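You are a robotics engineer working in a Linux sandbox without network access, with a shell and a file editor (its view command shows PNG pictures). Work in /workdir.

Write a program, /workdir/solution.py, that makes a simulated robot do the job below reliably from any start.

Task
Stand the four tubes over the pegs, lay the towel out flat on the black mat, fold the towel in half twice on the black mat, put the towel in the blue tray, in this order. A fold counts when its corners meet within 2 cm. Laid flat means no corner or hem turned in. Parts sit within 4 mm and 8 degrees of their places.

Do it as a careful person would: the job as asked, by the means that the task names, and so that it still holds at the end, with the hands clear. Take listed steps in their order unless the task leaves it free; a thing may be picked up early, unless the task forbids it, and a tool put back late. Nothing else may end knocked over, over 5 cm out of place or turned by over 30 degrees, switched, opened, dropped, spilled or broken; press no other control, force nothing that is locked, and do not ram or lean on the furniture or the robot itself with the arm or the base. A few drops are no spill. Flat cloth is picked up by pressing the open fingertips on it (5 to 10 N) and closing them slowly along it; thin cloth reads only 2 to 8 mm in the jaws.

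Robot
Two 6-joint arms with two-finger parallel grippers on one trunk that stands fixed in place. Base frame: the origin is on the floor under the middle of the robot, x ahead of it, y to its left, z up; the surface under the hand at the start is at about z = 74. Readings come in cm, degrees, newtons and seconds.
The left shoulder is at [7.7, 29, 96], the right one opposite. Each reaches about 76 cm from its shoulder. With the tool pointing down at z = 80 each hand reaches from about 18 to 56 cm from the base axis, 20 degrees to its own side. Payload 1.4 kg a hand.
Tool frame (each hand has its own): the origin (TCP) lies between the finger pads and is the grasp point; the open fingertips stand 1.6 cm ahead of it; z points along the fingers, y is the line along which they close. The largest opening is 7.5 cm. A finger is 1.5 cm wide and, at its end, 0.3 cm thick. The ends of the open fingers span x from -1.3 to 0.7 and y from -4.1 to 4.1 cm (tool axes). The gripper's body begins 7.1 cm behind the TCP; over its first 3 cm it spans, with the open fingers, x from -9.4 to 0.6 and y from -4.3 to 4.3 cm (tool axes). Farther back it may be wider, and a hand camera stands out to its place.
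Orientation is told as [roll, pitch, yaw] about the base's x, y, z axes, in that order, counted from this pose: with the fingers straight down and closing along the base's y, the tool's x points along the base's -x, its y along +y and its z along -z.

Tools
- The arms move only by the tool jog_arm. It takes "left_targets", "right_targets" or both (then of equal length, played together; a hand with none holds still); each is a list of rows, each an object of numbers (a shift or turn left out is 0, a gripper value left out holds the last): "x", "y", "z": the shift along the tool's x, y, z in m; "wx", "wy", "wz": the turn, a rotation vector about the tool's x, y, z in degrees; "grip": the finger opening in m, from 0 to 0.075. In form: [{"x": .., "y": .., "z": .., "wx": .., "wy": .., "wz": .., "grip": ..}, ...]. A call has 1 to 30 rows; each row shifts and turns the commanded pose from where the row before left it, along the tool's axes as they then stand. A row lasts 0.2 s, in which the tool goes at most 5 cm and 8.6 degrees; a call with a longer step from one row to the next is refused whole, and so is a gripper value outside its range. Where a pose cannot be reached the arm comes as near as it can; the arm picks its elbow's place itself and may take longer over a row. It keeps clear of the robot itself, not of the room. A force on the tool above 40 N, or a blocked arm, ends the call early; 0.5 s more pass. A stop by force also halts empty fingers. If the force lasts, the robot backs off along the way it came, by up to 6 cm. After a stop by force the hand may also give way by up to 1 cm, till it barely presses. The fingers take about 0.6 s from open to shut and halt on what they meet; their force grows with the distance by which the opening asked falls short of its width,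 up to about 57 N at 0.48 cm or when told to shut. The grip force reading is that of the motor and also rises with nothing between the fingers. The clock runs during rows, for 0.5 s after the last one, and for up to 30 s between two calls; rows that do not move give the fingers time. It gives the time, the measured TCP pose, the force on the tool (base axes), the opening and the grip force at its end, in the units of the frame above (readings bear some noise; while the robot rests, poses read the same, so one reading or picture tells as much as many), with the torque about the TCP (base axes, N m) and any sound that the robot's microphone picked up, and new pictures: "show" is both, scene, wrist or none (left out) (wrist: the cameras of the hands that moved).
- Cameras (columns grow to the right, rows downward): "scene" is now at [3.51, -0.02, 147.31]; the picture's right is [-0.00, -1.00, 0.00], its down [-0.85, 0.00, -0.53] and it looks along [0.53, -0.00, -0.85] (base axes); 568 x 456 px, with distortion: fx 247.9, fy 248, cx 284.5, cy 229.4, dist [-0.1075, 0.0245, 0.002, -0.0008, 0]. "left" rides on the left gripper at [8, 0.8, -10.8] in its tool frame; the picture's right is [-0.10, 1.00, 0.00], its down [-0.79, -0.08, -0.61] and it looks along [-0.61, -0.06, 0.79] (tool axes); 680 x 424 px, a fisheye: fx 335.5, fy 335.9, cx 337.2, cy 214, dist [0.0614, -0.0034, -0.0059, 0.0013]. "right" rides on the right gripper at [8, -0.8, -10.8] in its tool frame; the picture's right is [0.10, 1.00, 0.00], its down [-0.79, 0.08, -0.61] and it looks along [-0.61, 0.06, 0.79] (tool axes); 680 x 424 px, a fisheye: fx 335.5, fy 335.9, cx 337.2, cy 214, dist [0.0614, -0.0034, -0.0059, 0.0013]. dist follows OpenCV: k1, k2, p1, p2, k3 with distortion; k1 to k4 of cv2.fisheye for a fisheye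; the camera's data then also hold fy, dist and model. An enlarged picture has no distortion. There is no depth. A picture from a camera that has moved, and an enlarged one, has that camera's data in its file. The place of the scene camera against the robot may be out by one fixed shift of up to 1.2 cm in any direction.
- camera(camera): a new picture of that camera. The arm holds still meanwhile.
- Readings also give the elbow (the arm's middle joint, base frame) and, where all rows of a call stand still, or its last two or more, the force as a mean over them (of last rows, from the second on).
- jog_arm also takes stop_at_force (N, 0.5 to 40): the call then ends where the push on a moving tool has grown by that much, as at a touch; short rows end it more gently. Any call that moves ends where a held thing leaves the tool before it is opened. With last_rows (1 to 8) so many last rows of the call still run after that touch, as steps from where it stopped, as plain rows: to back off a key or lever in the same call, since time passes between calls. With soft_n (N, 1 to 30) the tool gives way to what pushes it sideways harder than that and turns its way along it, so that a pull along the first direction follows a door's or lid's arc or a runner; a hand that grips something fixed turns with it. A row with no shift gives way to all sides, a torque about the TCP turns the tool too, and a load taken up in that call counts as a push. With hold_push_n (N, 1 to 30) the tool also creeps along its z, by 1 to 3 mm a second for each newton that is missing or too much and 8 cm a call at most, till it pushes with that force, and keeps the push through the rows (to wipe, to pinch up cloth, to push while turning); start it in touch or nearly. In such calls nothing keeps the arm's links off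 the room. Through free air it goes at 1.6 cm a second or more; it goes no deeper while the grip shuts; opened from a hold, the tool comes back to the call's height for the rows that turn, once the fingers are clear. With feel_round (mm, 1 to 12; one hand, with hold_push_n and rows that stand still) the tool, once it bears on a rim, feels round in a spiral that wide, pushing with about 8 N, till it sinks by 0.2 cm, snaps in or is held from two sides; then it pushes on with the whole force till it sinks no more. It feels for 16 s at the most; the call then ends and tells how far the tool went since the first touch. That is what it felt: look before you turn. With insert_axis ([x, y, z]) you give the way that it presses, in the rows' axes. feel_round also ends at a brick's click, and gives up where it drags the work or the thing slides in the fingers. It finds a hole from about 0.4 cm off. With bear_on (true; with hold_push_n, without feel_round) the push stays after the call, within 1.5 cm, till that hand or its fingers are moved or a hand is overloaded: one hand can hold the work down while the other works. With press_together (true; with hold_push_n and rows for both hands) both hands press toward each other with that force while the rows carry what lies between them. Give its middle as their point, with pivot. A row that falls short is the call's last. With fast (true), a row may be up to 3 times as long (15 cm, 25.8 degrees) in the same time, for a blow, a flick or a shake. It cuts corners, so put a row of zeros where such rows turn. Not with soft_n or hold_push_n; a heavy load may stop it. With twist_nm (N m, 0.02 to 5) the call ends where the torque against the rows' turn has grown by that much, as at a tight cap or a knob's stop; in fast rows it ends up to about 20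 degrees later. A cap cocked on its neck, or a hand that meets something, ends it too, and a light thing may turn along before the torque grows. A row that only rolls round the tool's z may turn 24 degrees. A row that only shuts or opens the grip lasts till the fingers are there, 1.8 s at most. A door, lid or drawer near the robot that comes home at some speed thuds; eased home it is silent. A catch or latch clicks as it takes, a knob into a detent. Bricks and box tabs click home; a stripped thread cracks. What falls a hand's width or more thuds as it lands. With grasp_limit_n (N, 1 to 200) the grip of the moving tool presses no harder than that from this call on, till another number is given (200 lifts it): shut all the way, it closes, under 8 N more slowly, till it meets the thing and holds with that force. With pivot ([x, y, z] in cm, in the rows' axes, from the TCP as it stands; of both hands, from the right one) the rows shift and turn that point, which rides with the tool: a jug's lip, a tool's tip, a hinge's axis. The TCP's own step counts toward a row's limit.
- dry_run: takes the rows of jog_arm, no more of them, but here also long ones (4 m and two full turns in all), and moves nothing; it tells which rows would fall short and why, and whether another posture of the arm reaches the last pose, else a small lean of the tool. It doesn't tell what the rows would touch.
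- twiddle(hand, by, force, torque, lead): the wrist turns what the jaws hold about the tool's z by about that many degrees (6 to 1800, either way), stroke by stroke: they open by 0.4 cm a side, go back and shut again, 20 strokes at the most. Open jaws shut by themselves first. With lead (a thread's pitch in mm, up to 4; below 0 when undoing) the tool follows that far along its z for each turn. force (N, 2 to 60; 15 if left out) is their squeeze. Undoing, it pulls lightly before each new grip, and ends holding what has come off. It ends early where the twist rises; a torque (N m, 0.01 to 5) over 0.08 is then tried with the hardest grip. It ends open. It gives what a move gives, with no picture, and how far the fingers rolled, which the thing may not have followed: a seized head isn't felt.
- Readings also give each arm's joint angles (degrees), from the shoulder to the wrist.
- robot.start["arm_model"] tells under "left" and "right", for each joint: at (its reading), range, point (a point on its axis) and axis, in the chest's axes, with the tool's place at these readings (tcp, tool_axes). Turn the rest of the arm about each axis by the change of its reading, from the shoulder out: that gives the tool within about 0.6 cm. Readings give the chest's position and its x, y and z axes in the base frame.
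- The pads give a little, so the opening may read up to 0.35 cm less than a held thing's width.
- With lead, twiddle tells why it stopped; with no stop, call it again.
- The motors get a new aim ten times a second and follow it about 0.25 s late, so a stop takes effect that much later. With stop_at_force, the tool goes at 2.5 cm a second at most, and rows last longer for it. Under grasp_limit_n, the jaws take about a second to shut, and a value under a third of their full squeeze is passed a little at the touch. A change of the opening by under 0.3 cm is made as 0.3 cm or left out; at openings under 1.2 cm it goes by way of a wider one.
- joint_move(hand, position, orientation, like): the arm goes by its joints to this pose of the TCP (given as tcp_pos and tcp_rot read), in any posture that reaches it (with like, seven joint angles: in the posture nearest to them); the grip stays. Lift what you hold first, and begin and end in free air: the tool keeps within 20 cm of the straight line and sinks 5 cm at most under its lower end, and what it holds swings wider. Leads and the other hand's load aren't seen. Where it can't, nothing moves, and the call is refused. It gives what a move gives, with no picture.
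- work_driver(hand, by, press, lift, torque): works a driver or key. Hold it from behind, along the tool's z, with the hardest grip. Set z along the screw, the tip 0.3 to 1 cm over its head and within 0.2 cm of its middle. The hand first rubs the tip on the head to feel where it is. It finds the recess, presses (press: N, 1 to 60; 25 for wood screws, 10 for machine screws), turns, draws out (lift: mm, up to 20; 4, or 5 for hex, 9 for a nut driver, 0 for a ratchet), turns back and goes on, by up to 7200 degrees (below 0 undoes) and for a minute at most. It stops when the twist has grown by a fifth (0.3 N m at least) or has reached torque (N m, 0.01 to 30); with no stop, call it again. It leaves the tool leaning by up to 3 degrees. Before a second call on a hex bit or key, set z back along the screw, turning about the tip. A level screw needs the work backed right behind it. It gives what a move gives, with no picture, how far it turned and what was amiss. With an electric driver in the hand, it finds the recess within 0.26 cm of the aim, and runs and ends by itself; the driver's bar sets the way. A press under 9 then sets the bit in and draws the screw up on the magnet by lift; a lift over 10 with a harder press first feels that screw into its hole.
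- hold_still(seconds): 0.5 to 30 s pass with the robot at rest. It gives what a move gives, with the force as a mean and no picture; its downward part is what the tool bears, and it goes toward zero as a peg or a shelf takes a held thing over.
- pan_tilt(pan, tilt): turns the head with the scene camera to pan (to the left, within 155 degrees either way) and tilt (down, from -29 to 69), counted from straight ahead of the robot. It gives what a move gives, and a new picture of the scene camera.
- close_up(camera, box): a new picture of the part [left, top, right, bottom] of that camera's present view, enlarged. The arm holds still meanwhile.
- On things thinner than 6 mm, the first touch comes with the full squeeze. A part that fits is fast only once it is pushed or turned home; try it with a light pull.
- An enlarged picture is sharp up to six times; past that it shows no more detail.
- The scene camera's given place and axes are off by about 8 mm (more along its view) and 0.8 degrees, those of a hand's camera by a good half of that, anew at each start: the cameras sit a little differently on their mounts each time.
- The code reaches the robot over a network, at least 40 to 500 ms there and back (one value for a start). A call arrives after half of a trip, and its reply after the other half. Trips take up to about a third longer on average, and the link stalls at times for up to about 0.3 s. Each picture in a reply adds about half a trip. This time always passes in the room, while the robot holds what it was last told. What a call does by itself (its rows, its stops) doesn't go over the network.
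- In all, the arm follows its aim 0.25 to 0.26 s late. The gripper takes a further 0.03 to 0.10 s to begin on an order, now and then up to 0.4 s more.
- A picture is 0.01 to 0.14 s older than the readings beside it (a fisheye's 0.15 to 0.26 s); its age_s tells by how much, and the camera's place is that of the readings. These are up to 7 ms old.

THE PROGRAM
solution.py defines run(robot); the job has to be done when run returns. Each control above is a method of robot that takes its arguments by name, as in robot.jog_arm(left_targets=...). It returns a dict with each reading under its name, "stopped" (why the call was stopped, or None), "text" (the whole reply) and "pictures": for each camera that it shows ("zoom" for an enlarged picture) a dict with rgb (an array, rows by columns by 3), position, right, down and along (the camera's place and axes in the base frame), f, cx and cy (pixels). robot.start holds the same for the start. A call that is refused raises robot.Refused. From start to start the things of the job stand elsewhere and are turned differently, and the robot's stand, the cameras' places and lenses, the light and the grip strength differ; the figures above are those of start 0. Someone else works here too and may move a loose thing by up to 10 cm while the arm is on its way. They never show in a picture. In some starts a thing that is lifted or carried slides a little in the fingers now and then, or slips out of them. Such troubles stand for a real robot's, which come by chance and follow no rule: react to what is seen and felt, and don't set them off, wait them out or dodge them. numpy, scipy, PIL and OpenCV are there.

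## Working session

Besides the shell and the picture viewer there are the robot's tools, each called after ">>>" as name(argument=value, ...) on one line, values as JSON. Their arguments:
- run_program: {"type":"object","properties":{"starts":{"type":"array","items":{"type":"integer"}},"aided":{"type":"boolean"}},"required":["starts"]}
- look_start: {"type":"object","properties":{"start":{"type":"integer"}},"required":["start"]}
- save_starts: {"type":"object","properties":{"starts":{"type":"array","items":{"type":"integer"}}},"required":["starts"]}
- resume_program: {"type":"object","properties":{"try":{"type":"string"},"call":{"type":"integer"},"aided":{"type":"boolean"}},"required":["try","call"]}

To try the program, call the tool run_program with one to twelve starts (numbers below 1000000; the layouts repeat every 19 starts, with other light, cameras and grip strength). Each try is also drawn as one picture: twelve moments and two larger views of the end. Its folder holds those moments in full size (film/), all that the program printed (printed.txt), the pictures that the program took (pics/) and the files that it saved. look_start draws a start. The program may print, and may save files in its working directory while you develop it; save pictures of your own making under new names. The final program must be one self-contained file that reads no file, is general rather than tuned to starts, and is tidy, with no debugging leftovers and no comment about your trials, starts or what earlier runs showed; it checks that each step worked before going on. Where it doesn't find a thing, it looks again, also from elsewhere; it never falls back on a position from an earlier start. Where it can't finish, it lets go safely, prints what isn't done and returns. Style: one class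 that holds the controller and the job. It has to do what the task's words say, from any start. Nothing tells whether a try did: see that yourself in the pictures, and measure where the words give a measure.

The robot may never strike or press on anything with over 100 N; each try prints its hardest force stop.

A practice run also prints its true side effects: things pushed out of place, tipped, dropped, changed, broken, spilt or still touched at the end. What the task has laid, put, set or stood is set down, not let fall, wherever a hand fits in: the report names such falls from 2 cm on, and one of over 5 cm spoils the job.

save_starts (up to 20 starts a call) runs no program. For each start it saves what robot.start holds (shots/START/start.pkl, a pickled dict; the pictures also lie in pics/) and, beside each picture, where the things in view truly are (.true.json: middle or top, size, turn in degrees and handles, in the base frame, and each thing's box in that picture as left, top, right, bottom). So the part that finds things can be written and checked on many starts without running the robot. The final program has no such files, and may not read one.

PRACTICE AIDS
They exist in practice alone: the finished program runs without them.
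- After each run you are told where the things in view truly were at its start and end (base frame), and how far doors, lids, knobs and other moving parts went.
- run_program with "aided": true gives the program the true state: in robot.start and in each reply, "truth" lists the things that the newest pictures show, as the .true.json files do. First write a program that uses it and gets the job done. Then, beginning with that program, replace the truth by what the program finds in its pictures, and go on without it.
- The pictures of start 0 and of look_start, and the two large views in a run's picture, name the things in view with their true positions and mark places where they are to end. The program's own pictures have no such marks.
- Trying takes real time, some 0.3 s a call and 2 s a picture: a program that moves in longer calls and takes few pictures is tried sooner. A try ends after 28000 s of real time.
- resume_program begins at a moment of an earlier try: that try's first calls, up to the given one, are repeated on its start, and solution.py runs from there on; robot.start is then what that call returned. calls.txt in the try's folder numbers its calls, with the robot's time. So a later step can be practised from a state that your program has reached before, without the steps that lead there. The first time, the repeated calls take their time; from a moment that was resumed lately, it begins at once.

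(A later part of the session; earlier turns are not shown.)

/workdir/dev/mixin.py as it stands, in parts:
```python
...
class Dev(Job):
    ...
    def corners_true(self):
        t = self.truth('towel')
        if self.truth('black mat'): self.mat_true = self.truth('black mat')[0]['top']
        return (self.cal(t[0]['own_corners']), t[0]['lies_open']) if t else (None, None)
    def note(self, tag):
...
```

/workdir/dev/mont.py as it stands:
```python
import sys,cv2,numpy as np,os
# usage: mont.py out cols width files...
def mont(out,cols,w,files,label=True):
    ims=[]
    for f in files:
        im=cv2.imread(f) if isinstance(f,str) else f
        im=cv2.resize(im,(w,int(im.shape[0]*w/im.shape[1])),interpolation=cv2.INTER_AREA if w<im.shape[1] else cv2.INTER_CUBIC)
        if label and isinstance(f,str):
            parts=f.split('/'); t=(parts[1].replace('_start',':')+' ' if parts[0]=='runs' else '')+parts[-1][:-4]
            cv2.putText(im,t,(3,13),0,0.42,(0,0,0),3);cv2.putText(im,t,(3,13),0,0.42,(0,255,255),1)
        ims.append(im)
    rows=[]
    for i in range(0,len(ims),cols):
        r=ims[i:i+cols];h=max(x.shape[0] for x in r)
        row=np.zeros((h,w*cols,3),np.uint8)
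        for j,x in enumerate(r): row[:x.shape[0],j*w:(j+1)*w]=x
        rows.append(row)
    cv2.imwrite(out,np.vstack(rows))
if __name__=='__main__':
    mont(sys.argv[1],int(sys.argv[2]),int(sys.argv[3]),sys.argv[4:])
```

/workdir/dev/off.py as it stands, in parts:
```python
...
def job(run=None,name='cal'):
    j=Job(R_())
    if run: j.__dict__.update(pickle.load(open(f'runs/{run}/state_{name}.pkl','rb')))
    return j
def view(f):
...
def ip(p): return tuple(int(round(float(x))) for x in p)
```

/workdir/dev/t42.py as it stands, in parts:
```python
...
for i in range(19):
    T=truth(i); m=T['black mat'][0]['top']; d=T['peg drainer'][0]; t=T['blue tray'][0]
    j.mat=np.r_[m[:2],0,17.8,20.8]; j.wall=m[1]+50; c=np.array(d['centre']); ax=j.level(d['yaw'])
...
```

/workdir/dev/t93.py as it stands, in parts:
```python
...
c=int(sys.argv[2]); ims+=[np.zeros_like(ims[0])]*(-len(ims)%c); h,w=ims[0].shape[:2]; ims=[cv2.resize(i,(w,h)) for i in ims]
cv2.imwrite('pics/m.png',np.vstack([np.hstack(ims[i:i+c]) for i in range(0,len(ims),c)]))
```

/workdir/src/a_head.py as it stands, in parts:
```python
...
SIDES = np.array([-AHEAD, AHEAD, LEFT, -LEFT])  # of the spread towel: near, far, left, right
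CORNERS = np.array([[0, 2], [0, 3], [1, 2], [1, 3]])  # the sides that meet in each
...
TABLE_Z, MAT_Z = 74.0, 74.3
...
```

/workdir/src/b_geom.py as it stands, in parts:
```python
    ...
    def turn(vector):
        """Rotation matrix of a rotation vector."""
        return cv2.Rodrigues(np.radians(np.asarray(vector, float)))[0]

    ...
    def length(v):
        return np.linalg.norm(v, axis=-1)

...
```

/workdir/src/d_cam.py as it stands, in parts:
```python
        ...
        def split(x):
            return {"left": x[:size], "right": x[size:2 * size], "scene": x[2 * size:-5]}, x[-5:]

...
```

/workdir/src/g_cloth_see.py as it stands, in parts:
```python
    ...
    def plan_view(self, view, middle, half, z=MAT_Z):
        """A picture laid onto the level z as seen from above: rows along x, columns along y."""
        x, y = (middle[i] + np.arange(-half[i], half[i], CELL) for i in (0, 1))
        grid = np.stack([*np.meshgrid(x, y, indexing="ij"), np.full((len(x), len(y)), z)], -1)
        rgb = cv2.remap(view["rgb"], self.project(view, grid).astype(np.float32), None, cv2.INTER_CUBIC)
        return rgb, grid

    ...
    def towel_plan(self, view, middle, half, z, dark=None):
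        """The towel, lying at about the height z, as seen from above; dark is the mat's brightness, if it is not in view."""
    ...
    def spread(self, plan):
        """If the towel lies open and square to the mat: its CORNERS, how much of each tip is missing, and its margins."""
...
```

```bash
cd /workdir && cat > dev/t97.py <<'E'
from off import *
import off
ims=[]
for item in sys.argv[1].split(','):
    no,pic,k=item.split(':'); k=int(k); r=f'148_start{no}'; j=job(r,'tubes'); v=view(glob.glob(f'runs/{r}/v/{pic}_scene_z.png')[0])
    middle, half = j.mat[:2] + [3, 0], j.mat[3:] + [6, 2.5]
    plan=j.towel_plan(v,middle,half,MAT_Z+0.3); tw=j.spread(plan); tip=tw['corners'][k]
    t=[t for t in v['truth'] if t['name']=='towel'][0]; mt=[t for t in v['truth'] if t['name']=='black mat'][0]['top']
    C=(np.array(t['own_corners'])-mt)@j.turn([0,0,j.mat[2]]).T+[j.mat[0],j.mat[1],MAT_Z]; c=C[j.length(C-tip).argmin()]
    off.CELL=Cc=0.03; rgb,grid=j.plan_view(v,tip+2.5*(SIDES[CORNERS[k]].sum(0)*-1),(5,5),74.6); off.CELL=0.1
    im=np.clip(rgb[::-1,::-1,::-1]*0.9,0,255).astype(np.uint8).copy(); H,W=im.shape[:2]; P=lambda p: ip((W-1-(p[1]-grid[0,0,1])/Cc,H-1-(p[0]-grid[0,0,0])/Cc))
    cv2.circle(im,P(c),5,(255,0,0),1); cv2.drawMarker(im,P(tip),(0,255,255),cv2.MARKER_TILTED_CROSS,10,1)
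    cv2.putText(im,f"{item} m{tw['missing'][k]:.1f} z{c[2]-MAT_Z:.1f} o{t['lies_open']}",(3,16),0,0.55,(0,255,255),2); ims.append(cv2.resize(im,(334,334)))
c=int(sys.argv[2]); ims+=[np.zeros_like(ims[0])]*(-len(ims)%c)
cv2.imwrite('pics/m.png',np.vstack([np.hstack(ims[i:i+c]) for i in range(0,len(ims),c)]))
E
python3 dev/t97.py 168:0463:1,168:0484:1,168:0831:1,168:0851:1,168:0916:1,171:0494:1,171:0514:1,171:0567:1,171:0588:1,171:0656:1,168:0959:3,168:0809:3,171:0315:3,173:0542:3,170:0490:3,169:0431:0,170:0490:0,169:0475:1,170:0535:2,171:0656:2 5; cut -c1-170 /tmp/passes.txt | sed -n 141,300p
```

```text
173 0586 t= 1193 [ sm sm                      ] area  838 c4 miss [ 0.4  0.2  0.5 -0.2] lean -0.4 offmat [-0.4 -2.7] x 31.0 57.3 PF
   -> accepted
173 0706 t= 1391 [pppp BLK                    ] area    0 c0
173 0738 t= 1453 [ trail                      ] area  186 c2
173 0766 t= 1524 [pp h29                      ] area  403 c1
173 0790 t= 1582 [pp h31                      ] area  816 c3 miss [ 0.4  0.9  0.4 -0.4] lean -0.7 offmat [-2.3 -3.1] x 33.0 58.4 --
173 0811 t= 1618 [ sm                         ] area  828 c3 miss [ 0.6  0.4  0.4 -0.3] lean -0.5 offmat [-2.3 -3.2] x 32.9 58.3 --
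173 0838 t= 1673 [pp h31                      ] area  838 c4 miss [1.4 0.2 0.1 0.2] lean  0.8 offmat [ 0.8 -2.2] x 29.8 55.8 --
173 0856 t= 1705 [ sm                         ] area  843 c4 miss [0.9 0.3 0.1 0.2] lean  0.8 offmat [ 0.8 -2.3] x 29.8 55.9 --
173 0883 t= 1760 [pp h31                      ] area  834 c4 miss [ 0.8  0.3  0.4 -0.3] lean -0.8 offmat [-1.5 -2.6] x 32.1 57.7 P-
173 0902 t= 1792 [ sm                         ] area  837 c4 miss [ 0.4  0.4  0.4 -0.3] lean -0.8 offmat [-1.5 -2.5] x 32.1 57.7 P-
   -> accepted
173 1029 t= 2003 [ppp BLK                     ] area  237 c2
173 1045 t= 2042 [xx                          ] area  231 c2
173 1067 t= 2098 [pp h18                      ] area  326 c2
173 1099 t= 2173 [pp h33 BLK                  ] area  441 c1
173 1122 t= 2238 [pp h30                      ] area  468 c3
173 1148 t= 2292 [pp h31                      ] area  818 c4 miss [0.3 0.4 0.3 0.2] lean  0.8 offmat [-2.9 -2. ] x 33.5 58.7 --
173 1170 t= 2346 [pp h31                      ] area  843 c4 miss [1.1 0.2 0.4 0.2] lean -1.0 offmat [-0.5 -2.5] x 31.2 56.8 P-
173 1189 t= 2378 [ sm                         ] area  845 c4 miss [0.3 0.1 0.4 0.2] lean -1.0 offmat [-0.5 -2.6] x 31.2 56.8 PF
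   -> accepted
173 1299 t= 2562 [ppp BLK                     ] area  217 c2
174 0194 t=  266 [                            ] area    1 c0
174 0214 t=  300 [ trail                      ] area  241 c2
174 0241 t=  360 [pp h27                      ] area  361 c1
174 0266 t=  418 [pp h25                      ] area  454 c4
174 0289 t=  462 [ BLK                        ] area  463 c2
174 0314 t=  513 [pp h28                      ] area  839 c4 miss [0.5 0.4 0.1 0.9] lean  0.5 offmat [-3.2  0.1] x 29.0 55.7 --
174 0340 t=  561 [pp h31                      ] area  849 c4 miss [ 0.1  0.4 -0.1  0.6] lean  0.3 offmat [-4.8 -1.8] x 30.5 56.2 -F
174 0367 t=  614 [pp h31                      ] area  838 c3 miss [ 0.2  1.9 -0.  -0.2] lean -0.6 offmat [-1.4 -2.1] x 27.2 53.3 P-
174 0386 t=  642 [ sm                         ] area  844 c4 miss [ 0.2  0.5 -0.1 -0.2] lean -0.6 offmat [-1.4 -2. ] x 27.2 53.3 PF
   -> accepted
175 0188 t=  250 [                            ] area    0 c0
175 0207 t=  283 [ trail                      ] area  178 c2
175 0230 t=  326 [ BLK                        ] area  169 c1
175 0253 t=  379 [pp h15                      ] area  182 c6
175 0268 t=  411 [xx                          ] area  176 c7
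175 0289 t=  462 [pp h19                      ] area  271 c3
175 0307 t=  488 [ BLK                        ] area  271 c3
175 0329 t=  540 [pp h17                      ] area  331 c1
175 0352 t=  594 [pp h24                      ] area  802 c2
175 0376 t=  651 [pp h30                      ] area  725 c3
175 0402 t=  704 [pp h27 trail                ] area  385 c1
175 0429 t=  764 [pp h37                      ] area  433 c3
175 0451 t=  817 [pp h21                      ] area  349 c4
175 0470 t=  857 [p trail                     ] area  243 c3
175 0493 t=  918 [pp h32                      ] area  514 c4
175 0523 t=  984 [pp h22 BLK                  ] area  522 c3
175 0552 t= 1037 [pp h19                      ] area  815 c3
175 0577 t= 1091 [pp h33                      ] area  777 c3
175 0601 t= 1140 [pp h31                      ] area  843 c4 miss [-0.3  1.1  1.1  0.3] lean -0.7 offmat [-1.  -2.5] x 31.6 57.4 P-
175 0622 t= 1168 [ sm                         ] area  846 c4 miss [-0.2  0.5  1.1  0.3] lean -0.8 offmat [-0.9 -2.4] x 31.5 57.4 P-
175 0645 t= 1216 [pp h31                      ] area  838 c4 miss [-0.2  0.4  1.1  0.3] lean -0.6 offmat [-1.1 -2.4] x 31.7 57.8 P-
175 0676 t= 1272 [pp h31 BLK                  ] area  800 c3
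175 0705 t= 1326 [pp h39                      ] area  453 c5
175 0733 t= 1387 [pp h31                      ] area  844 c4 miss [-0.2  1.4  0.6  0.1] lean -0.3 offmat [-0.7 -2.3] x 31.3 57.3 P-
175 0754 t= 1416 [ sm                         ] area  847 c4 miss [-0.2  1.2  0.5  0.1] lean -0.3 offmat [-0.7 -2.3] x 31.3 57.3 P-
   -> accepted
176 0176 t=  322 [                            ] area    0 c0
176 0195 t=  362 [ trail                      ] area  371 c4
176 0221 t=  422 [pp h21                      ] area  378 c2
176 0245 t=  486 [pp h27                      ] area  354 c5
176 0270 t=  546 [pp h23                      ] area  782 c2
176 0297 t=  610 [pp h32                      ] area  875 c4 miss [-0.  -0.2 -0.2  0.5] lean  0.6 offmat [-0.5 -2.8] x 28.1 55.3 -F
176 0319 t=  669 [pp h31                      ] area  848 c3 miss [ 1.3  1.2  0.  -0.4] lean -0.1 offmat [-3.1 -3.5] x 26.7 52.7 --
176 0338 t=  705 [ sm sm                      ] area  857 c4 miss [ 0.3  0.7 -0.  -0.4] lean -0.1 offmat [-3.1 -3.5] x 26.4 52.6 -F
176 0363 t=  765 [pp h33                      ] area  876 c4 miss [ 0.4 -0.3  0.1  0.5] lean  0.5 offmat [-0.9 -1.2] x 28.0 54.8 -F
176 0390 t=  834 [pp h32                      ] area  851 c4 miss [ 0.9  1.2  0.3 -0.3] lean -0.7 offmat [-2.2 -3. ] x 27.8 53.6 P-
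176 0411 t=  873 [ sm sm                      ] area  863 c4 miss [ 0.5  0.6  0.2 -0.3] lean -0.5 offmat [-2.2 -3. ] x 27.1 53.6 PF
   -> accepted
177 0165 t=  260 [                            ] area    0 c0
177 0187 t=  299 [ trail                      ] area  216 c4
177 0213 t=  365 [pp h23                      ] area  409 c1
177 0237 t=  422 [pp h17                      ] area  864 c4
177 0264 t=  482 [pp h31                      ] area  812 c4
177 0281 t=  514 [xx                          ] area  833 c4 miss [ 0.4  0.8 -0.4  0.2] lean -0.4 offmat [-1.8 -2.7] x 31.8 57.7 P-
177 0308 t=  570 [pp h30                      ] area  843 c3 miss [ 0.8  1.3 -0.1  0.7] lean  0.6 offmat [ 0.5 -1.7] x 29.6 55.3 --
177 0328 t=  602 [ sm sm                      ] area  851 c4 miss [ 0.2  0.5 -0.1  0.7] lean  0.7 offmat [ 0.4 -1.7] x 29.7 55.3 --
177 0352 t=  654 [pp h31                      ] area  849 c4 miss [ 0.2  1.  -0.1 -0.1] lean -0.8 offmat [-1.2 -2.6] x 31.1 57.5 P-
177 0373 t=  685 [ sm                         ] area  853 c4 miss [ 0.2  0.4 -0.1 -0.1] lean -0.6 offmat [-0.8 -2.7] x 30.7 57.5 PF
   -> accepted
178 0180 t=  234 [                            ] area    3 c0
178 0202 t=  268 [ trail                      ] area  170 c3
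178 0217 t=  300 [xx                          ] area  181 c1
178 0240 t=  354 [pp h17                      ] area  290 c3
178 0263 t=  411 [pp h24                      ] area  841 c4
178 0290 t=  471 [pp h32                      ] area  857 c4 miss [0.2 0.  0.1 0.2] lean  1.0 offmat [-4.6 -3.4] x 29.5 56.1 -F
178 0312 t=  525 [pp h32                      ] area  859 c4 miss [ 1.   0.8  0.  -0. ] lean -0.6 offmat [-4.4 -4.2] x 29.0 55.5 P-
178 0331 t=  553 [ sm sm                      ] area  861 c4 miss [ 0.5  0.4  0.  -0.1] lean -0.5 offmat [-4.5 -4.1] x 29.1 55.4 PF
   -> accepted
178 0466 t=  734 [ppp BLK                     ] area  245 c1
178 0494 t=  790 [pp h29                      ] area  617 c3
178 0518 t=  846 [pp h32                      ] area  614 c4
178 0533 t=  876 [xx                          ] area  587 c2
178 0559 t=  932 [pp h23                      ] area  805 c4
178 0585 t=  987 [pp h32                      ] area  849 c4 miss [0.8 0.2 0.2 0.4] lean  0.4 offmat [-3.7 -3.7] x 30.9 57.0 -F
178 0603 t= 1013 [ sm                         ] area  851 c4 miss [0.2 0.2 0.2 0.4] lean  0.4 offmat [-3.7 -3.7] x 31.0 57.0 -F
178 0627 t= 1064 [pp h31                      ] area  848 c4 miss [ 1.1  0.2  0.3 -0. ] lean -0.5 offmat [-4.6 -2. ] x 29.4 56.1 P-
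178 0647 t= 1090 [ sm                         ] area  849 c4 miss [ 0.8  0.2  0.3 -0.1] lean -0.6 offmat [-4.6 -2. ] x 29.4 56.2 PF
   -> accepted
178 0743 t= 1221 [ppp BLK                     ] area  206 c1
178 0768 t= 1264 [pp h18                      ] area  142 c2
178 0792 t= 1302 [ trail                      ] area  270 c2
178 0819 t= 1358 [pp h30                      ] area  630 c3
178 0842 t= 1414 [pp h29                      ] area  811 c5
178 0865 t= 1463 [pp h31                      ] area  844 c4 miss [0.1 1.3 0.1 0.6] lean  1.0 offmat [-4.3 -4. ] x 29.3 56.5 --
178 0884 t= 1489 [ sm                         ] area  847 c4 miss [0.2 0.6 0.2 0.6] lean  0.9 offmat [-4.2 -4. ] x 29.3 56.5 -F
178 0907 t= 1539 [pp h32                      ] area  839 c3 miss [ 1.1  1.1  0.1 -0.2] lean -0.7 offmat [-4.6 -3.8] x 29.1 55.8 P-
178 0930 t= 1572 [ sm sm                      ] area  847 c4 miss [ 0.4  0.6  0.1 -0.2] lean -0.6 offmat [-4.8 -3.8] x 29.3 55.8 PF
   -> accepted
178 1078 t= 1773 [ppp BLK                     ] area  223 c0
178 1102 t= 1828 [pp h19                      ] area  235 c4
178 1132 t= 1883 [pp h33                      ] area  315 c2
178 1156 t= 1933 [pp h30                      ] area  356 c3
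178 1184 t= 1989 [pp h31                      ] area  310 c4
178 1211 t= 2054 [pp h31                      ] area  305 c3
178 1238 t= 2108 [pp h30                      ] area  275 c2
178 1260 t= 2164 [pp h24                      ] area  355 c2
178 1278 t= 2200 [p trail                     ] area  403 c3
178 1302 t= 2254 [pp h31                      ] area  483 c2
178 1326 t= 2303 [pp h30                      ] area  370 c4
179 0172 t=  290 [                            ] area    0 c0
179 0191 t=  327 [ trail                      ] area  293 c3
179 0222 t=  392 [pp h30                      ] area  323 c4
179 0246 t=  460 [pp h23                      ] area  676 c2
179 0271 t=  520 [pp h31                      ] area  868 c4 miss [0.6 0.  0.  0.4] lean  0.1 offmat [-1.3 -1.3] x 28.6 55.5 PF
179 0291 t=  554 [ sm                         ] area  872 c4 miss [0.5 0.  0.  0.4] lean  0.2 offmat [-1.3 -1.2] x 28.6 55.5 PF
   -> accepted
179 0327 t=  615 [pp BLK                      ] area  442 c2
179 0351 t=  672 [pp h33                      ] area  563 c4
179 0377 t=  736 [pp h32                      ] area  846 c3
179 0403 t=  789 [pp h31                      ] area  815 c2
179 0427 t=  850 [pp h31                      ] area  870 c4 miss [ 0.2  1.   0.4 -0.1] lean -0.5 offmat [-1.9 -2.3] x 28.7 54.9 P-
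179 0446 t=  883 [ sm                         ] area  873 c4 miss [ 0.1  0.2  0.3 -0.3] lean -0.3 offmat [-2.1 -2.4] x 28.7 54.8 PF
   -> accepted
179 0567 t= 1076 [ppp BLK                     ] area  222 c1
179 0587 t= 1138 [pp h15                      ] area  193 c5
179 0616 t= 1203 [pp h25                      ] area  349 c2
179 0638 t= 1252 [pp h23                      ] area  847 c3
179 0663 t= 1313 [pp h33                      ] area  860 c4 miss [ 0.1  0.8  0.9 -0.2] lean -0.7 offmat [-1.8 -3.3] x 28.4 55.1 P-
179 0681 t= 1343 [ sm                         ] area  860 c4 miss [-0.1  0.6  0.9 -0.2] lean -0.7 offmat [-1.8 -3.2] x 28.5 55.1 P-
179 0704 t= 1395 [pp h32                      ] area  870 c4 miss [ 0.2  0.4  0.5 -0.3] lean -0.2 offmat [-0.6 -2.3] x 29.7 56.2 PF
   -> accepted
179 0816 t= 1581 [ppp BLK                     ] area  227 c1
179 0841 t= 1642 [pp h17                      ] area  311 c2
179 0873 t= 1716 [pp h43                      ] area  452 c3
179 0905 t= 1788 [pp h28 BLK                  ] area  677 c4
179 0932 t= 1848 [pp h31                      ] area  859 c4 miss [-0.   1.5 -0.2  0.5] lean -0.8 offmat [-2.1 -2.5] x 28.6 54.8 P-
179 0951 t= 1880 [ sm                         ] area  864 c4 miss [-0.   1.1 -0.2  0.4] lean -0.8 offmat [-2.  -2.5] x 28.7 54.8 P-
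179 0975 t= 1940 [pp h31                      ] area  861 c4 miss [ 0.5  0.4 -0.3  0.4] lean  0.9 offmat [-0.8  0.2] x 28.3 56.0 -F
179 0999 t= 1999 [pp h32                      ] area  844 c4 miss [ 0.4  0.2 -0.2  0.4] lean  1.4 offmat [-0.6  0.1] x 29.2 56.2 -F
179 1022 t= 2060 [pp h31                      ] area  840 c4 miss [ 0.5  1.1 -0.4  0.4] lean  0.9 offmat [-2.  -0.7] x 29.0 54.9 --
179 1042 t= 2095 [ sm                         ] area  847 c4 miss [ 0.5  1.3 -0.4  0.4] lean  1.0 offmat [-2.2 -0.9] x 28.6 54.7 --
179 1066 t= 2151 [pp h32                      ] area  875 c4 miss [-0.3  1.3 -0.2 -0.3] lean -0.8 offmat [-1.4 -2.2] x 29.1 55.5 P-
179 1085 t= 2183 [ sm                         ] area  880 c4 miss [-0.3  1.1 -0.2 -0.3] lean -0.7 offmat [-1.4 -2.2] x 29.1 55.5 P-
179 1111 t= 2241 [pp h32                      ] area  853 c4 miss [ 0.6 -0.  -0.5  0.5] lean  0.8 offmat [-1.1 -0.5] x 29.2 55.7 -F
179 1130 t= 2274 [ sm                         ] area  864 c4 miss [ 0.2  0.1 -0.5  0.5] lean  0.8 offmat [-1.  -0.5] x 28.7 55.8 -F
179 1156 t= 2326 [pp h32                      ] area  842 c4 miss [ 0.4  0.7 -0.5  0.3] lean  1.5 offmat [-2.1 -2.7] x 27.7 54.8 -F
179 1175 t= 2357 [ sm                         ] area  846 c4 miss [ 0.5  0.1 -0.5  0.3] lean  1.5 offmat [-2.1 -2.7] x 27.5 54.8 -F
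```

View /workdir/pics/m.png

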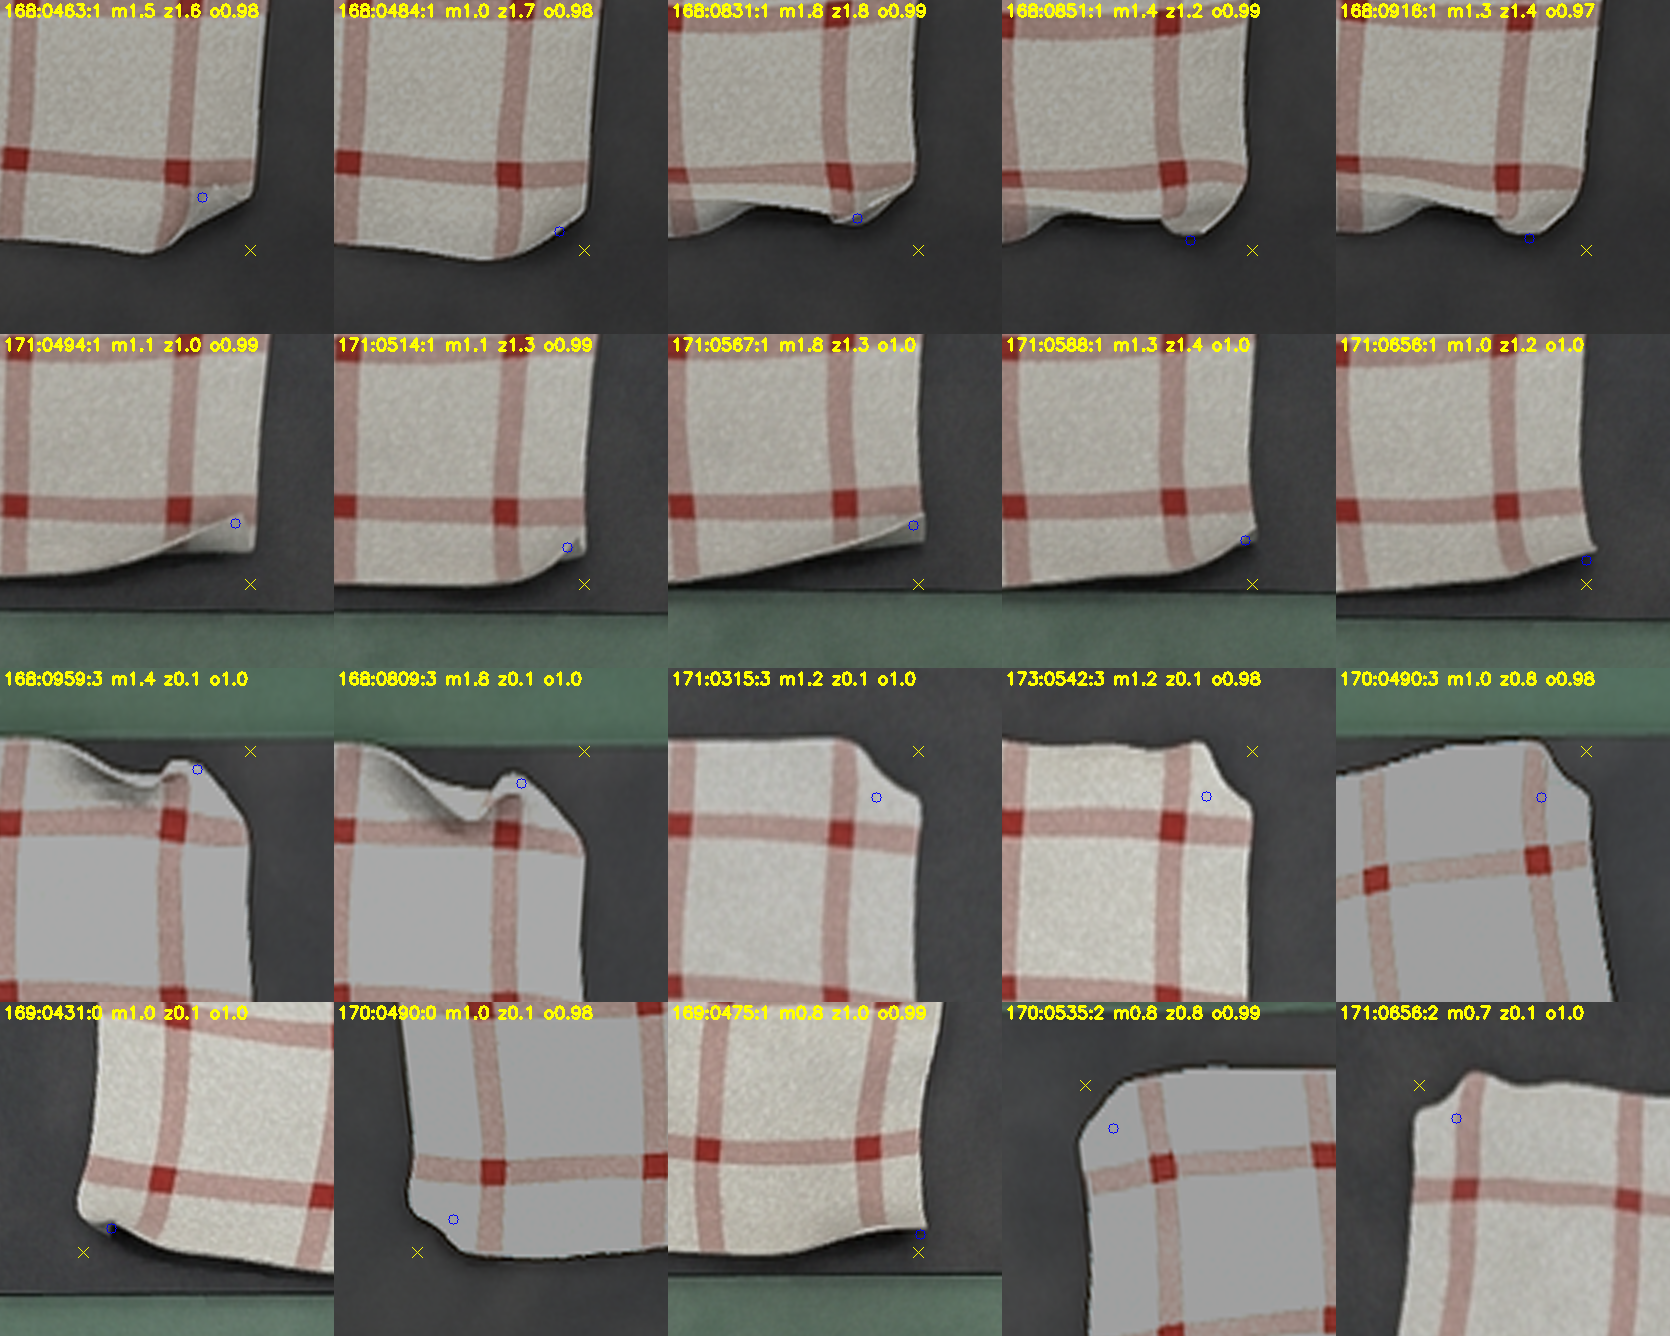

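```bash
cd /workdir && grep -B5 -A2 'passed its limit' runs/148_start173/log.txt runs/148_start175/log.txt | grep -v REC | cut -c1-420 | sed 's/runs.148_start//'; echo; grep -B4 'BLOCKED.*other arm\|BLOCKED a pose' runs/148_start17[059]/log.txt | cut -c1-330 | sed 's/runs.148_start//'; head -3 runs/148_start173/calls.txt | cut -c1-300
```

```text
173/log.txt-[467 t=951.7 rt=1241] shot v/0467_scene_z see [[30.8, -15.5, 74.4], [31.6, 17.7, 75.2], [56.8, 18.1, 74.4], [55.5, -14.1, 74.4]] 1.0 [33.22 25.22 32.23 24.74]
173/log.txt-[467 t=951.7 rt=1241] corners 849 [([32.1, 17.7], np.float64(0.4), np.float64(-0.2)), ([56.9, 18.2], np.float64(0.5), np.float64(0.3)), ([31.1, -15.3], np.float64(0.8), np.float64(-0.1)), ([56.8, -15.4], np.float64(1.7), np.float64(1.1))]
173/log.txt-[474 t=972.6 rt=1262] PINCH True room 3.0 at [56.31 16.93 74.3 ] left tip [54.67 16.4  75.91] err [-0.09 -0.4  -0.23] z [-0.03 -0.36 -0.93] x [-0.01  0.93 -0.36] F [14.5 -2.  -1.9] w 0.26 g 9.3
173/log.txt-[474 t=972.6 rt=1262] PINCH True room 4.4 at [ 56.33 -14.04  74.3 ] right tip [ 54.51 -13.89  75.99] err [-0.2   0.16 -0.29] z [ 0.06  0.5  -0.87] x [-0.16 -0.85 -0.5 ] F [12.6  1.  -2. ] w 0.21 g 9.0
173/log.txt-[478 t=981.8 rt=1276] MARK hung 31.226694664400437
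173/log.txt:[482 t=990.3 rt=1289] ODD jog_arm {'stopped': 'stopped in row 3 (right hand): the force on the tool passed its limit at 40 N (the readings are from after the stop); the commanded pose is now the measured one', 'stopped in row 3 (right hand)': 'the force on the tool passed its limit at 40 N (the readings are from after the stop); the commanded pose is now the measured one'}
173/log.txt:[484 t=992.5 rt=1292] BLOCKED stopped in row 3 (right hand): the force on the tool passed its limit at 40 N (the readings are from after the stop); the commanded pose is now the measured one
173/log.txt-[495 t=1014.7 rt=1315] BENCH 4 0 []
173/log.txt-[496 t=1014.7 rt=1316] shot v/0496_scene_z see [[51.9, -19.8, 75.2], [56.2, 13.3, 74.4], [32.5, 16.4, 75.6], [31.5, -15.4, 75.1]] 0.94 [33.39 23.93 31.82 20.87]
--
175/log.txt-[645 t=1215.8 rt=1747] corners 838 [([33.1, -15.8], np.float64(0.6), np.float64(-0.2)), ([57.6, -15.9], np.float64(0.6), np.float64(0.2)), ([32.2, 17.3], np.float64(1.2), np.float64(0.1)), ([56.8, 17.5], np.float64(2.1), np.float64(1.0))]
175/log.txt-[650 t=1226.7 rt=1754] ODD jog_arm {'stopped': 'stopped in row 6 (right hand): the held thing left the tool; the commanded pose is now the measured one', 'stopped in row 6 (right hand)': 'the held thing left the tool; the commanded pose is now the measured one'}
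175/log.txt-[654 t=1234.4 rt=1767] PINCH True room 3.2 at [56.38 16.16 74.3 ] left tip [55.27 15.85 76.39] err [-0.22 -0.06 -0.23] z [ 0.02 -0.5  -0.87] x [-0.11  0.86 -0.5 ] F [11.9 -0.7 -1.6] w 0.16 g 51.8
175/log.txt-[654 t=1234.4 rt=1767] PINCH True room 2.9 at [ 56.97 -14.86  74.3 ] right tip [ 55.72 -14.4   76.08] err [-0.16  0.02 -0.36] z [ 0.04  0.34 -0.94] x [-0.21 -0.92 -0.34] F [14.8  2.9 -2.2] w 0.16 g 51.6
175/log.txt-[658 t=1242.7 rt=1779] MARK hung 31.27550202664292
175/log.txt:[662 t=1250.3 rt=1791] ODD jog_arm {'stopped': 'stopped in row 4 (left hand): the force on the tool passed its limit at 48 N (the readings are from after the stop); the commanded pose is now the measured one', 'stopped in row 4 (left hand)': 'the force on the tool passed its limit at 48 N (the readings are from after the stop); the commanded pose is now the measured one'}
175/log.txt:[664 t=1252.1 rt=1793] BLOCKED stopped in row 4 (left hand): the force on the tool passed its limit at 48 N (the readings are from after the stop); the commanded pose is now the measured one
175/log.txt-[675 t=1272.4 rt=1816] BENCH 4 0 []
175/log.txt-[676 t=1272.4 rt=1817] shot v/0676_scene_z see [[51.0, 21.4, 74.8], [54.8, -11.8, 74.5], [30.9, -14.4, 76.6], [27.6, 15.5, 74.2]] 0.94 [33.51 24.12 30.27 24.12]

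170/log.txt-[299 t=472.3 rt=670] PINCH True room 4.5 at [ 30.9  -10.15  74.3 ] right tip [31.43 -9.9  76.53] err [0.18 0.21 0.17] z [ 0.03  0.01 -1.  ] x [ 0.11 -0.99 -0.01] F [-1.4  0.5 -3.4] w 0.21 g 56.6
170/log.txt-[303 t=480.7 rt=686] MARK hung 28.60879481489334
170/log.txt-[307 t=488.6 rt=702] ODD jog_arm {'right hand out of reach, approached as far as the arm can': 'row 5 (row 5: the arm would meet the other arm; short by 1.3 cm and 3.0 degrees)'}
170/log.txt-[310 t=491.1 rt=706] ODD jog_arm {'stopped': 'stopped in row 1 (left hand): the arm was blocked (forearm on the other arm); the commanded pose is now the measured one', 'stopped in row 1 (left hand)': 'the arm was blocked (forearm on the other arm); the commanded pose is now the measured one'}
170/log.txt:[312 t=492.8 rt=709] BLOCKED stopped in row 1 (left hand): the arm was blocked (forearm on the other arm); the commanded pose is now the measured one
--
175/log.txt-[289 t=461.6 rt=699] shot v/0289_scene_z see [[38.8, -20.2, 74.4], [39.3, -13.3, 76.6], [30.5, 5.9, 74.1], [46.6, -1.3, 74.4]] 0.34 [ 7.26 21.23 17.55 20.45]
175/log.txt-[289 t=461.6 rt=699] corners 271 [([47.2, -1.2], np.float64(1.4), np.float64(0.7)), ([30.2, 6.1], np.float64(1.6), np.float64(0.4)), ([36.7, -17.9], np.float64(2.6), np.float64(0.3))]
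175/log.txt-[290 t=466.5 rt=701] ODD jog_arm {'left hand out of reach, approached as far as the arm can': 'row 15 (row 15: the arm would meet the other arm; short by 0.5 cm and 0.0 degrees)'}
175/log.txt-[293 t=469.1 rt=702] ODD jog_arm {'left hand out of reach, approached as far as the arm can': 'row 1 (row 1: the arm would meet the other arm; short by 2.4 cm and 3.0 degrees)', 'right hand out of reach, approached as far as the arm can': 'row 1 (row 1: the arm would meet the other arm; short by 3.3 cm 
175/log.txt:[295 t=470.9 rt=703] BLOCKED a pose was out of reach
--
175/log.txt-[500 t=939.0 rt=1379] PINCH True room 2.4 at [51.22 -2.76 74.3 ] left tip [50.47 -1.49 75.95] err [-0.08  0.01 -0.37] z [ 0.29  0.17 -0.94] x [0.87 0.37 0.34] F [  8.  -11.   -2.6] w 0.2 g 52.0
175/log.txt-[500 t=939.0 rt=1379] PINCH True room 2.1 at [ 33.26 -14.42  74.3 ] right tip [ 33.4  -14.59  76.52] err [ 0.2  -0.04  0.14] z [-0.24  0.44 -0.87] x [-0.47  0.73  0.5 ] F [ 5.2  1.1 -3.2] w 0.23 g 20.1
175/log.txt-[505 t=952.2 rt=1403] MARK hung 22.24414708578141
175/log.txt-[508 t=959.1 rt=1416] ODD jog_arm {'stopped': 'stopped in row 8 (left hand): the arm was blocked (arm near the other arm); the commanded pose is now the measured one', 'stopped in row 8 (left hand)': 'the arm was blocked (arm near the other arm); the commanded pose is now the measured one'}
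175/log.txt:[510 t=960.9 rt=1419] BLOCKED stopped in row 8 (left hand): the arm was blocked (arm near the other arm); the commanded pose is now the measured one
--
179/log.txt-[880 t=1738.4 rt=2772] PINCH True room 4.7 at [46.77  3.49 74.3 ] left tip [45.68  4.01 75.98] err [-0.02 -0.09 -0.33] z [-0.02  0.01 -1.  ] x [ 0.58  0.81 -0.  ] F [11.4 -8.9 -2.9] w 0.2 g 6.6
179/log.txt-[880 t=1738.4 rt=2772] PINCH True room 2.6 at [ 31.05 -18.2   74.3 ] right tip [ 30.51 -17.22  76.46] err [-0.01  0.13  0.27] z [-0.01  0.03 -1.  ] x [-0.93 -0.36 -0.01] F [ 3.5 -0.2 -3.9] w 0.2 g 53.4
179/log.txt-[885 t=1751.1 rt=2813] MARK hung 28.35572917264626
179/log.txt-[891 t=1766.2 rt=2855] ODD jog_arm {'stopped': 'stopped in row 12 (left hand): the arm was blocked (arm near the other arm); the commanded pose is now the measured one', 'left hand out of reach, approached as far as the arm can': 'row 12 (row 12: the arm would meet the other arm; short by 0.3 cm and 3.0
179/log.txt:[893 t=1768.5 rt=2859] BLOCKED stopped in row 12 (left hand): the arm was blocked (arm near the other arm); the commanded pose is now the measured one
1 1.3 s joint_move
2 2.8 s joint_move
3 4.2 s pan_tilt
```

```bash
cd /workdir && cat src/b_geom.py
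```

```text
    # ------------------------------------------------------------------ geometry

    @staticmethod
    def turn(vector):
        """Rotation matrix of a rotation vector."""
        return cv2.Rodrigues(np.radians(np.asarray(vector, float)))[0]

    @staticmethod
    def turn_between(a, b):
        """Rotation vector, in the axes a, that leads from the axes a to the axes b."""
        return Rotation.from_matrix(np.swapaxes(a, -1, -2) @ b).as_rotvec(degrees=True)

    @staticmethod
    def angle_between(a, b):
        return np.degrees(np.arccos(np.clip(((a * b).sum((-2, -1)) - 1) / 2, -1, 1)))

    @staticmethod
    def about(axis, angle):
        """Rotation matrices for angles about the x, y or z axis (0, 1 or 2)."""
        c, s = np.cos(np.radians(angle)), np.sin(np.radians(angle))
        i, j = (axis + 1) % 3, (axis + 2) % 3
        m = np.zeros(np.shape(angle) + (3, 3))
        m[..., axis, axis], m[..., i, i], m[..., j, j], m[..., j, i], m[..., i, j] = 1, c, c, s, -s
        return m

    @staticmethod
    def length(v):
        return np.linalg.norm(v, axis=-1)

    def unit(self, v):
        return np.asarray(v, float) / (self.length(v)[..., None] + 1e-12)

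    @staticmethod
    def heading(v):
        return np.degrees(np.arctan2(v[..., 1], v[..., 0]))

    def level(self, heading):
        """Level unit vector with this heading."""
        return self.about(2, heading)[..., 0]

    @staticmethod
    def every(*ranges):
        """All combinations of the values, as one flat array for each range."""
        return [values.ravel() for values in np.meshgrid(*ranges, indexing="ij")]

    def axes(self, heading=0.0, lean=0.0, side=0.0):
        """Tool axes: the fingers lean from straight down toward the heading, then to its left."""
        return self.about(2, heading) @ self.about(1, np.negative(lean)) @ self.about(0, side) @ FINGERS_DOWN

    def chain(self, hand, q):
        """Nominal pose at the joint angles q, and each joint's point and axis."""
        p, frame, points, spins = ARM_BASE[hand] + 0 * q[..., :3], np.eye(3), [], []
        for joint, (offset, axis, sign, zero) in enumerate(LINKS):
            p = p + frame @ offset
            frame = frame @ self.about(axis, sign * (q[..., joint] - zero))
            points.append(p)
            spins.append(sign * frame[..., axis])
        frame = frame @ FINGERS_DOWN
        return (p + frame @ HAND, frame), np.stack(points, -2), np.stack(spins, -2)

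    def solve(self, hand, pose):
        """Nominal joint angles for a pose; out of reach the elbow comes out under its limit."""
        p, frame = pose
        wrist = p - frame @ HAND - ARM_BASE[hand]
        yaw = self.heading(wrist)
        frame = self.about(2, -yaw) @ frame
        side, pitch = np.arcsin(np.clip(frame[..., 1, 2], -1, 1)), np.arctan2(frame[..., 0, 2], -frame[..., 2, 2])
        roll = np.arctan2(frame[..., 1, 0], frame[..., 1, 1])
        r = self.length(wrist[..., :2]) - SHOULDER - WRIST * np.sin(pitch)
        h = wrist[..., 2] + WRIST * np.cos(pitch)
        fore = np.hypot(*FOREARM)
        c = (r * r + h * h - UPPER_ARM ** 2 - fore ** 2) / (2 * UPPER_ARM * fore)
        crook = np.arctan2(FOREARM[1], FOREARM[0])
        straightest = np.cos(np.radians(JOINT_LOW[2]) - crook)
        bend = np.arccos(np.clip(c, -1, straightest))
        shoulder = np.arctan2(r, h) - np.arctan2(fore * np.sin(bend), UPPER_ARM + fore * np.cos(bend))
        shoulder, elbow, pitch, side, roll = np.degrees([shoulder, bend + crook, pitch, side, roll])
        beyond = 40 * np.maximum(c - straightest, 0)
        return np.stack([yaw, shoulder, elbow - beyond, 180 - pitch - shoulder - elbow, side, roll], -1)

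    @staticmethod
    def joint_errors(q, error):
        """True less read joint angles: fixed offsets, and the bending under the arm's weight."""
        upper, fore = np.sin(np.radians(q[..., 1:2])), np.sin(np.radians(q[..., 1:2] + q[..., 2:3] - 14))
        return error[:6] + error[6] * (upper + fore) * np.eye(6)[1] + error[7] * fore * np.eye(6)[2]

    def true_pose(self, hand, q, error=None):
        """Where the hand really is when its joints read q."""
        error = self.arm_error[hand] if error is None else error
        p, frame = self.chain(hand, q + self.joint_errors(q, error))[0]
        tilt = self.turn(error[11:14])
        return ARM_BASE[hand] + error[8:11] + (p - ARM_BASE[hand]) @ tilt.T, tilt @ frame

    def joints_for(self, hand, pose):
        """The joint readings at which the hand really has this pose."""
        error = self.arm_error[hand]
        tilt = self.turn(error[11:14])
        q = self.solve(hand, (ARM_BASE[hand] + (pose[0] - ARM_BASE[hand] - error[8:11]) @ tilt, tilt.T @ pose[1]))
        return q - self.joint_errors(q, error)

    def joints(self, hand):
        q = np.delete(np.array(self.now[hand + "_joint angles"], float), 2) - [0, 0, 0, 0, 90, 0]
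        return q * ([-1, 1, 1, 1, 1, -1] if hand == "left" else [1, 1, 1, 1, -1, 1])

    def pose(self, hand):
        return self.true_pose(hand, self.joints(hand))

    def aim(self, hand):
        """The pose that the hand was last sent to."""
        return self.true_pose(hand, self.goal[hand])

    @staticmethod
    def at_tip(tip, frame):
        """The pose that puts the fingertips at a point."""
        return np.asarray(tip, float) - frame @ FINGERTIP, frame

    def tip(self, hand):
        p, frame = self.pose(hand)
        return p + frame @ FINGERTIP

    def bearing(self, hand, point):
        return self.heading(point - ARM_BASE[hand])

    # ------------------------------------------------------------- room to move

    @staticmethod
    def carried(pose, points):
        """Where points that are given in the tool's axes lie at a pose."""
        return pose[0][..., None, :] + points @ np.swapaxes(pose[1], -1, -2)

    def balls(self, hand, q):
        """The middles of the balls (BALL_SIZES) that hold the hand, the forearm and the upper arm."""
        pose, points, _ = self.chain(hand, q)
        shoulder, elbow, wrist = np.moveaxis(points[..., 1:4, :], -2, 0)
        return np.concatenate([self.carried(pose, HAND_BALLS), np.linspace(wrist, elbow, 4, axis=-2),
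                               np.linspace(elbow, shoulder, 7, axis=-2)], -2)

    def gap(self, balls, others, sizes=BALL_SIZES, other_sizes=BALL_SIZES):
        between = self.length(balls[..., :, None, :] - others[..., None, :, :])
        return (between - sizes[:, None] - other_sizes).min((-2, -1))

    def clearance(self, pose):
        """How far a hand at poses stays from the things that stand on the table, but for one between its fingers."""
        skin = self.carried(pose, np.r_[HAND_SKIN, FINGER_SKIN])
        gaps = [np.full(skin.shape[:-2], 99.0)]
        for x, y, radius, top in self.obstacles:
            apart = np.maximum(self.length(skin[..., :2] - [x, y]) - radius, skin[..., 2] - top).min(-1)
            gaps.append(np.where(self.length(pose[0][..., :2] - [x, y]) < 1.5, 99, apart))
        return np.min(gaps, axis=0)

    def room(self, hand, pose, other=None):
        """How far, in cm, the arm at poses stays from its limits, the robot, the wall and what is on the table.

        other is the pose of the other hand, where that one matters.
        """
        q = self.joints_for(hand, pose)
        balls, skin = self.balls(hand, q), self.carried(pose, HAND_SKIN)
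        plate = np.hypot(np.maximum(balls[..., :4, 0] - PLATE_EDGE[0], 0), balls[..., :4, 2] - PLATE_EDGE[1])
        rooms = [np.minimum(q - JOINT_LOW, JOINT_HIGH - q).min(-1) / 3,
                 (plate - PLATE_EDGE[2] - BALL_SIZES[:4]).min(-1),
                 self.gap(balls[..., :4, :], balls[..., 8:, :], BALL_SIZES[:4], BALL_SIZES[8:]),
                 (self.wall - balls[..., 1] - BALL_SIZES).min(-1),
                 (skin[..., 2] - 1.2 * (skin[..., 1] > self.rims)).min(-1) - TABLE_Z,
                 self.clearance(pose)]
        if other is not None:
            rooms.append(self.gap(balls, self.balls(OTHER[hand], self.joints_for(OTHER[hand], other))))
        return np.min(rooms, axis=0)

    def best(self, hand, tips, frames, cost, other=None):
        """The number of the cheapest of the axes with room at all its fingertip points, and that room."""
        room = np.min([self.room(hand, self.at_tip(tip, frames), other) for tip in tips], axis=0)
        number = np.argmin(cost + 40 * np.maximum(ROOM - room, 0))
        return number, room[number]

    def easy(self, hand, tip, frame, before, other=None, berth=ROOM):
        """The fingertips at a point, with axes that have room and are near to the given ones and to the pose before.

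        On the way there the hand gives what stands on the table that wide a berth.
        """
        frames = frame @ self.nudges
        cost = self.angle_between(frame, frames) + 0.5 * self.angle_between(before[1], frames)
        turns, ends = self.turn_between(before[1], frames), self.at_tip(tip, frames)[0]
        for part in (1 / 3, 2 / 3, 1):
            pose = before[0] + part * (ends - before[0]), before[1] @ Rotation.from_rotvec(part * turns, degrees=True).as_matrix()
            wanted = berth - (1 - part) * max(berth - self.clearance(before), 0)
            cost += 12 * np.maximum(wanted - self.clearance(pose), 0)
        return self.at_tip(tip, frames[self.best(hand, [tip], frames, cost, other)[0]])
```

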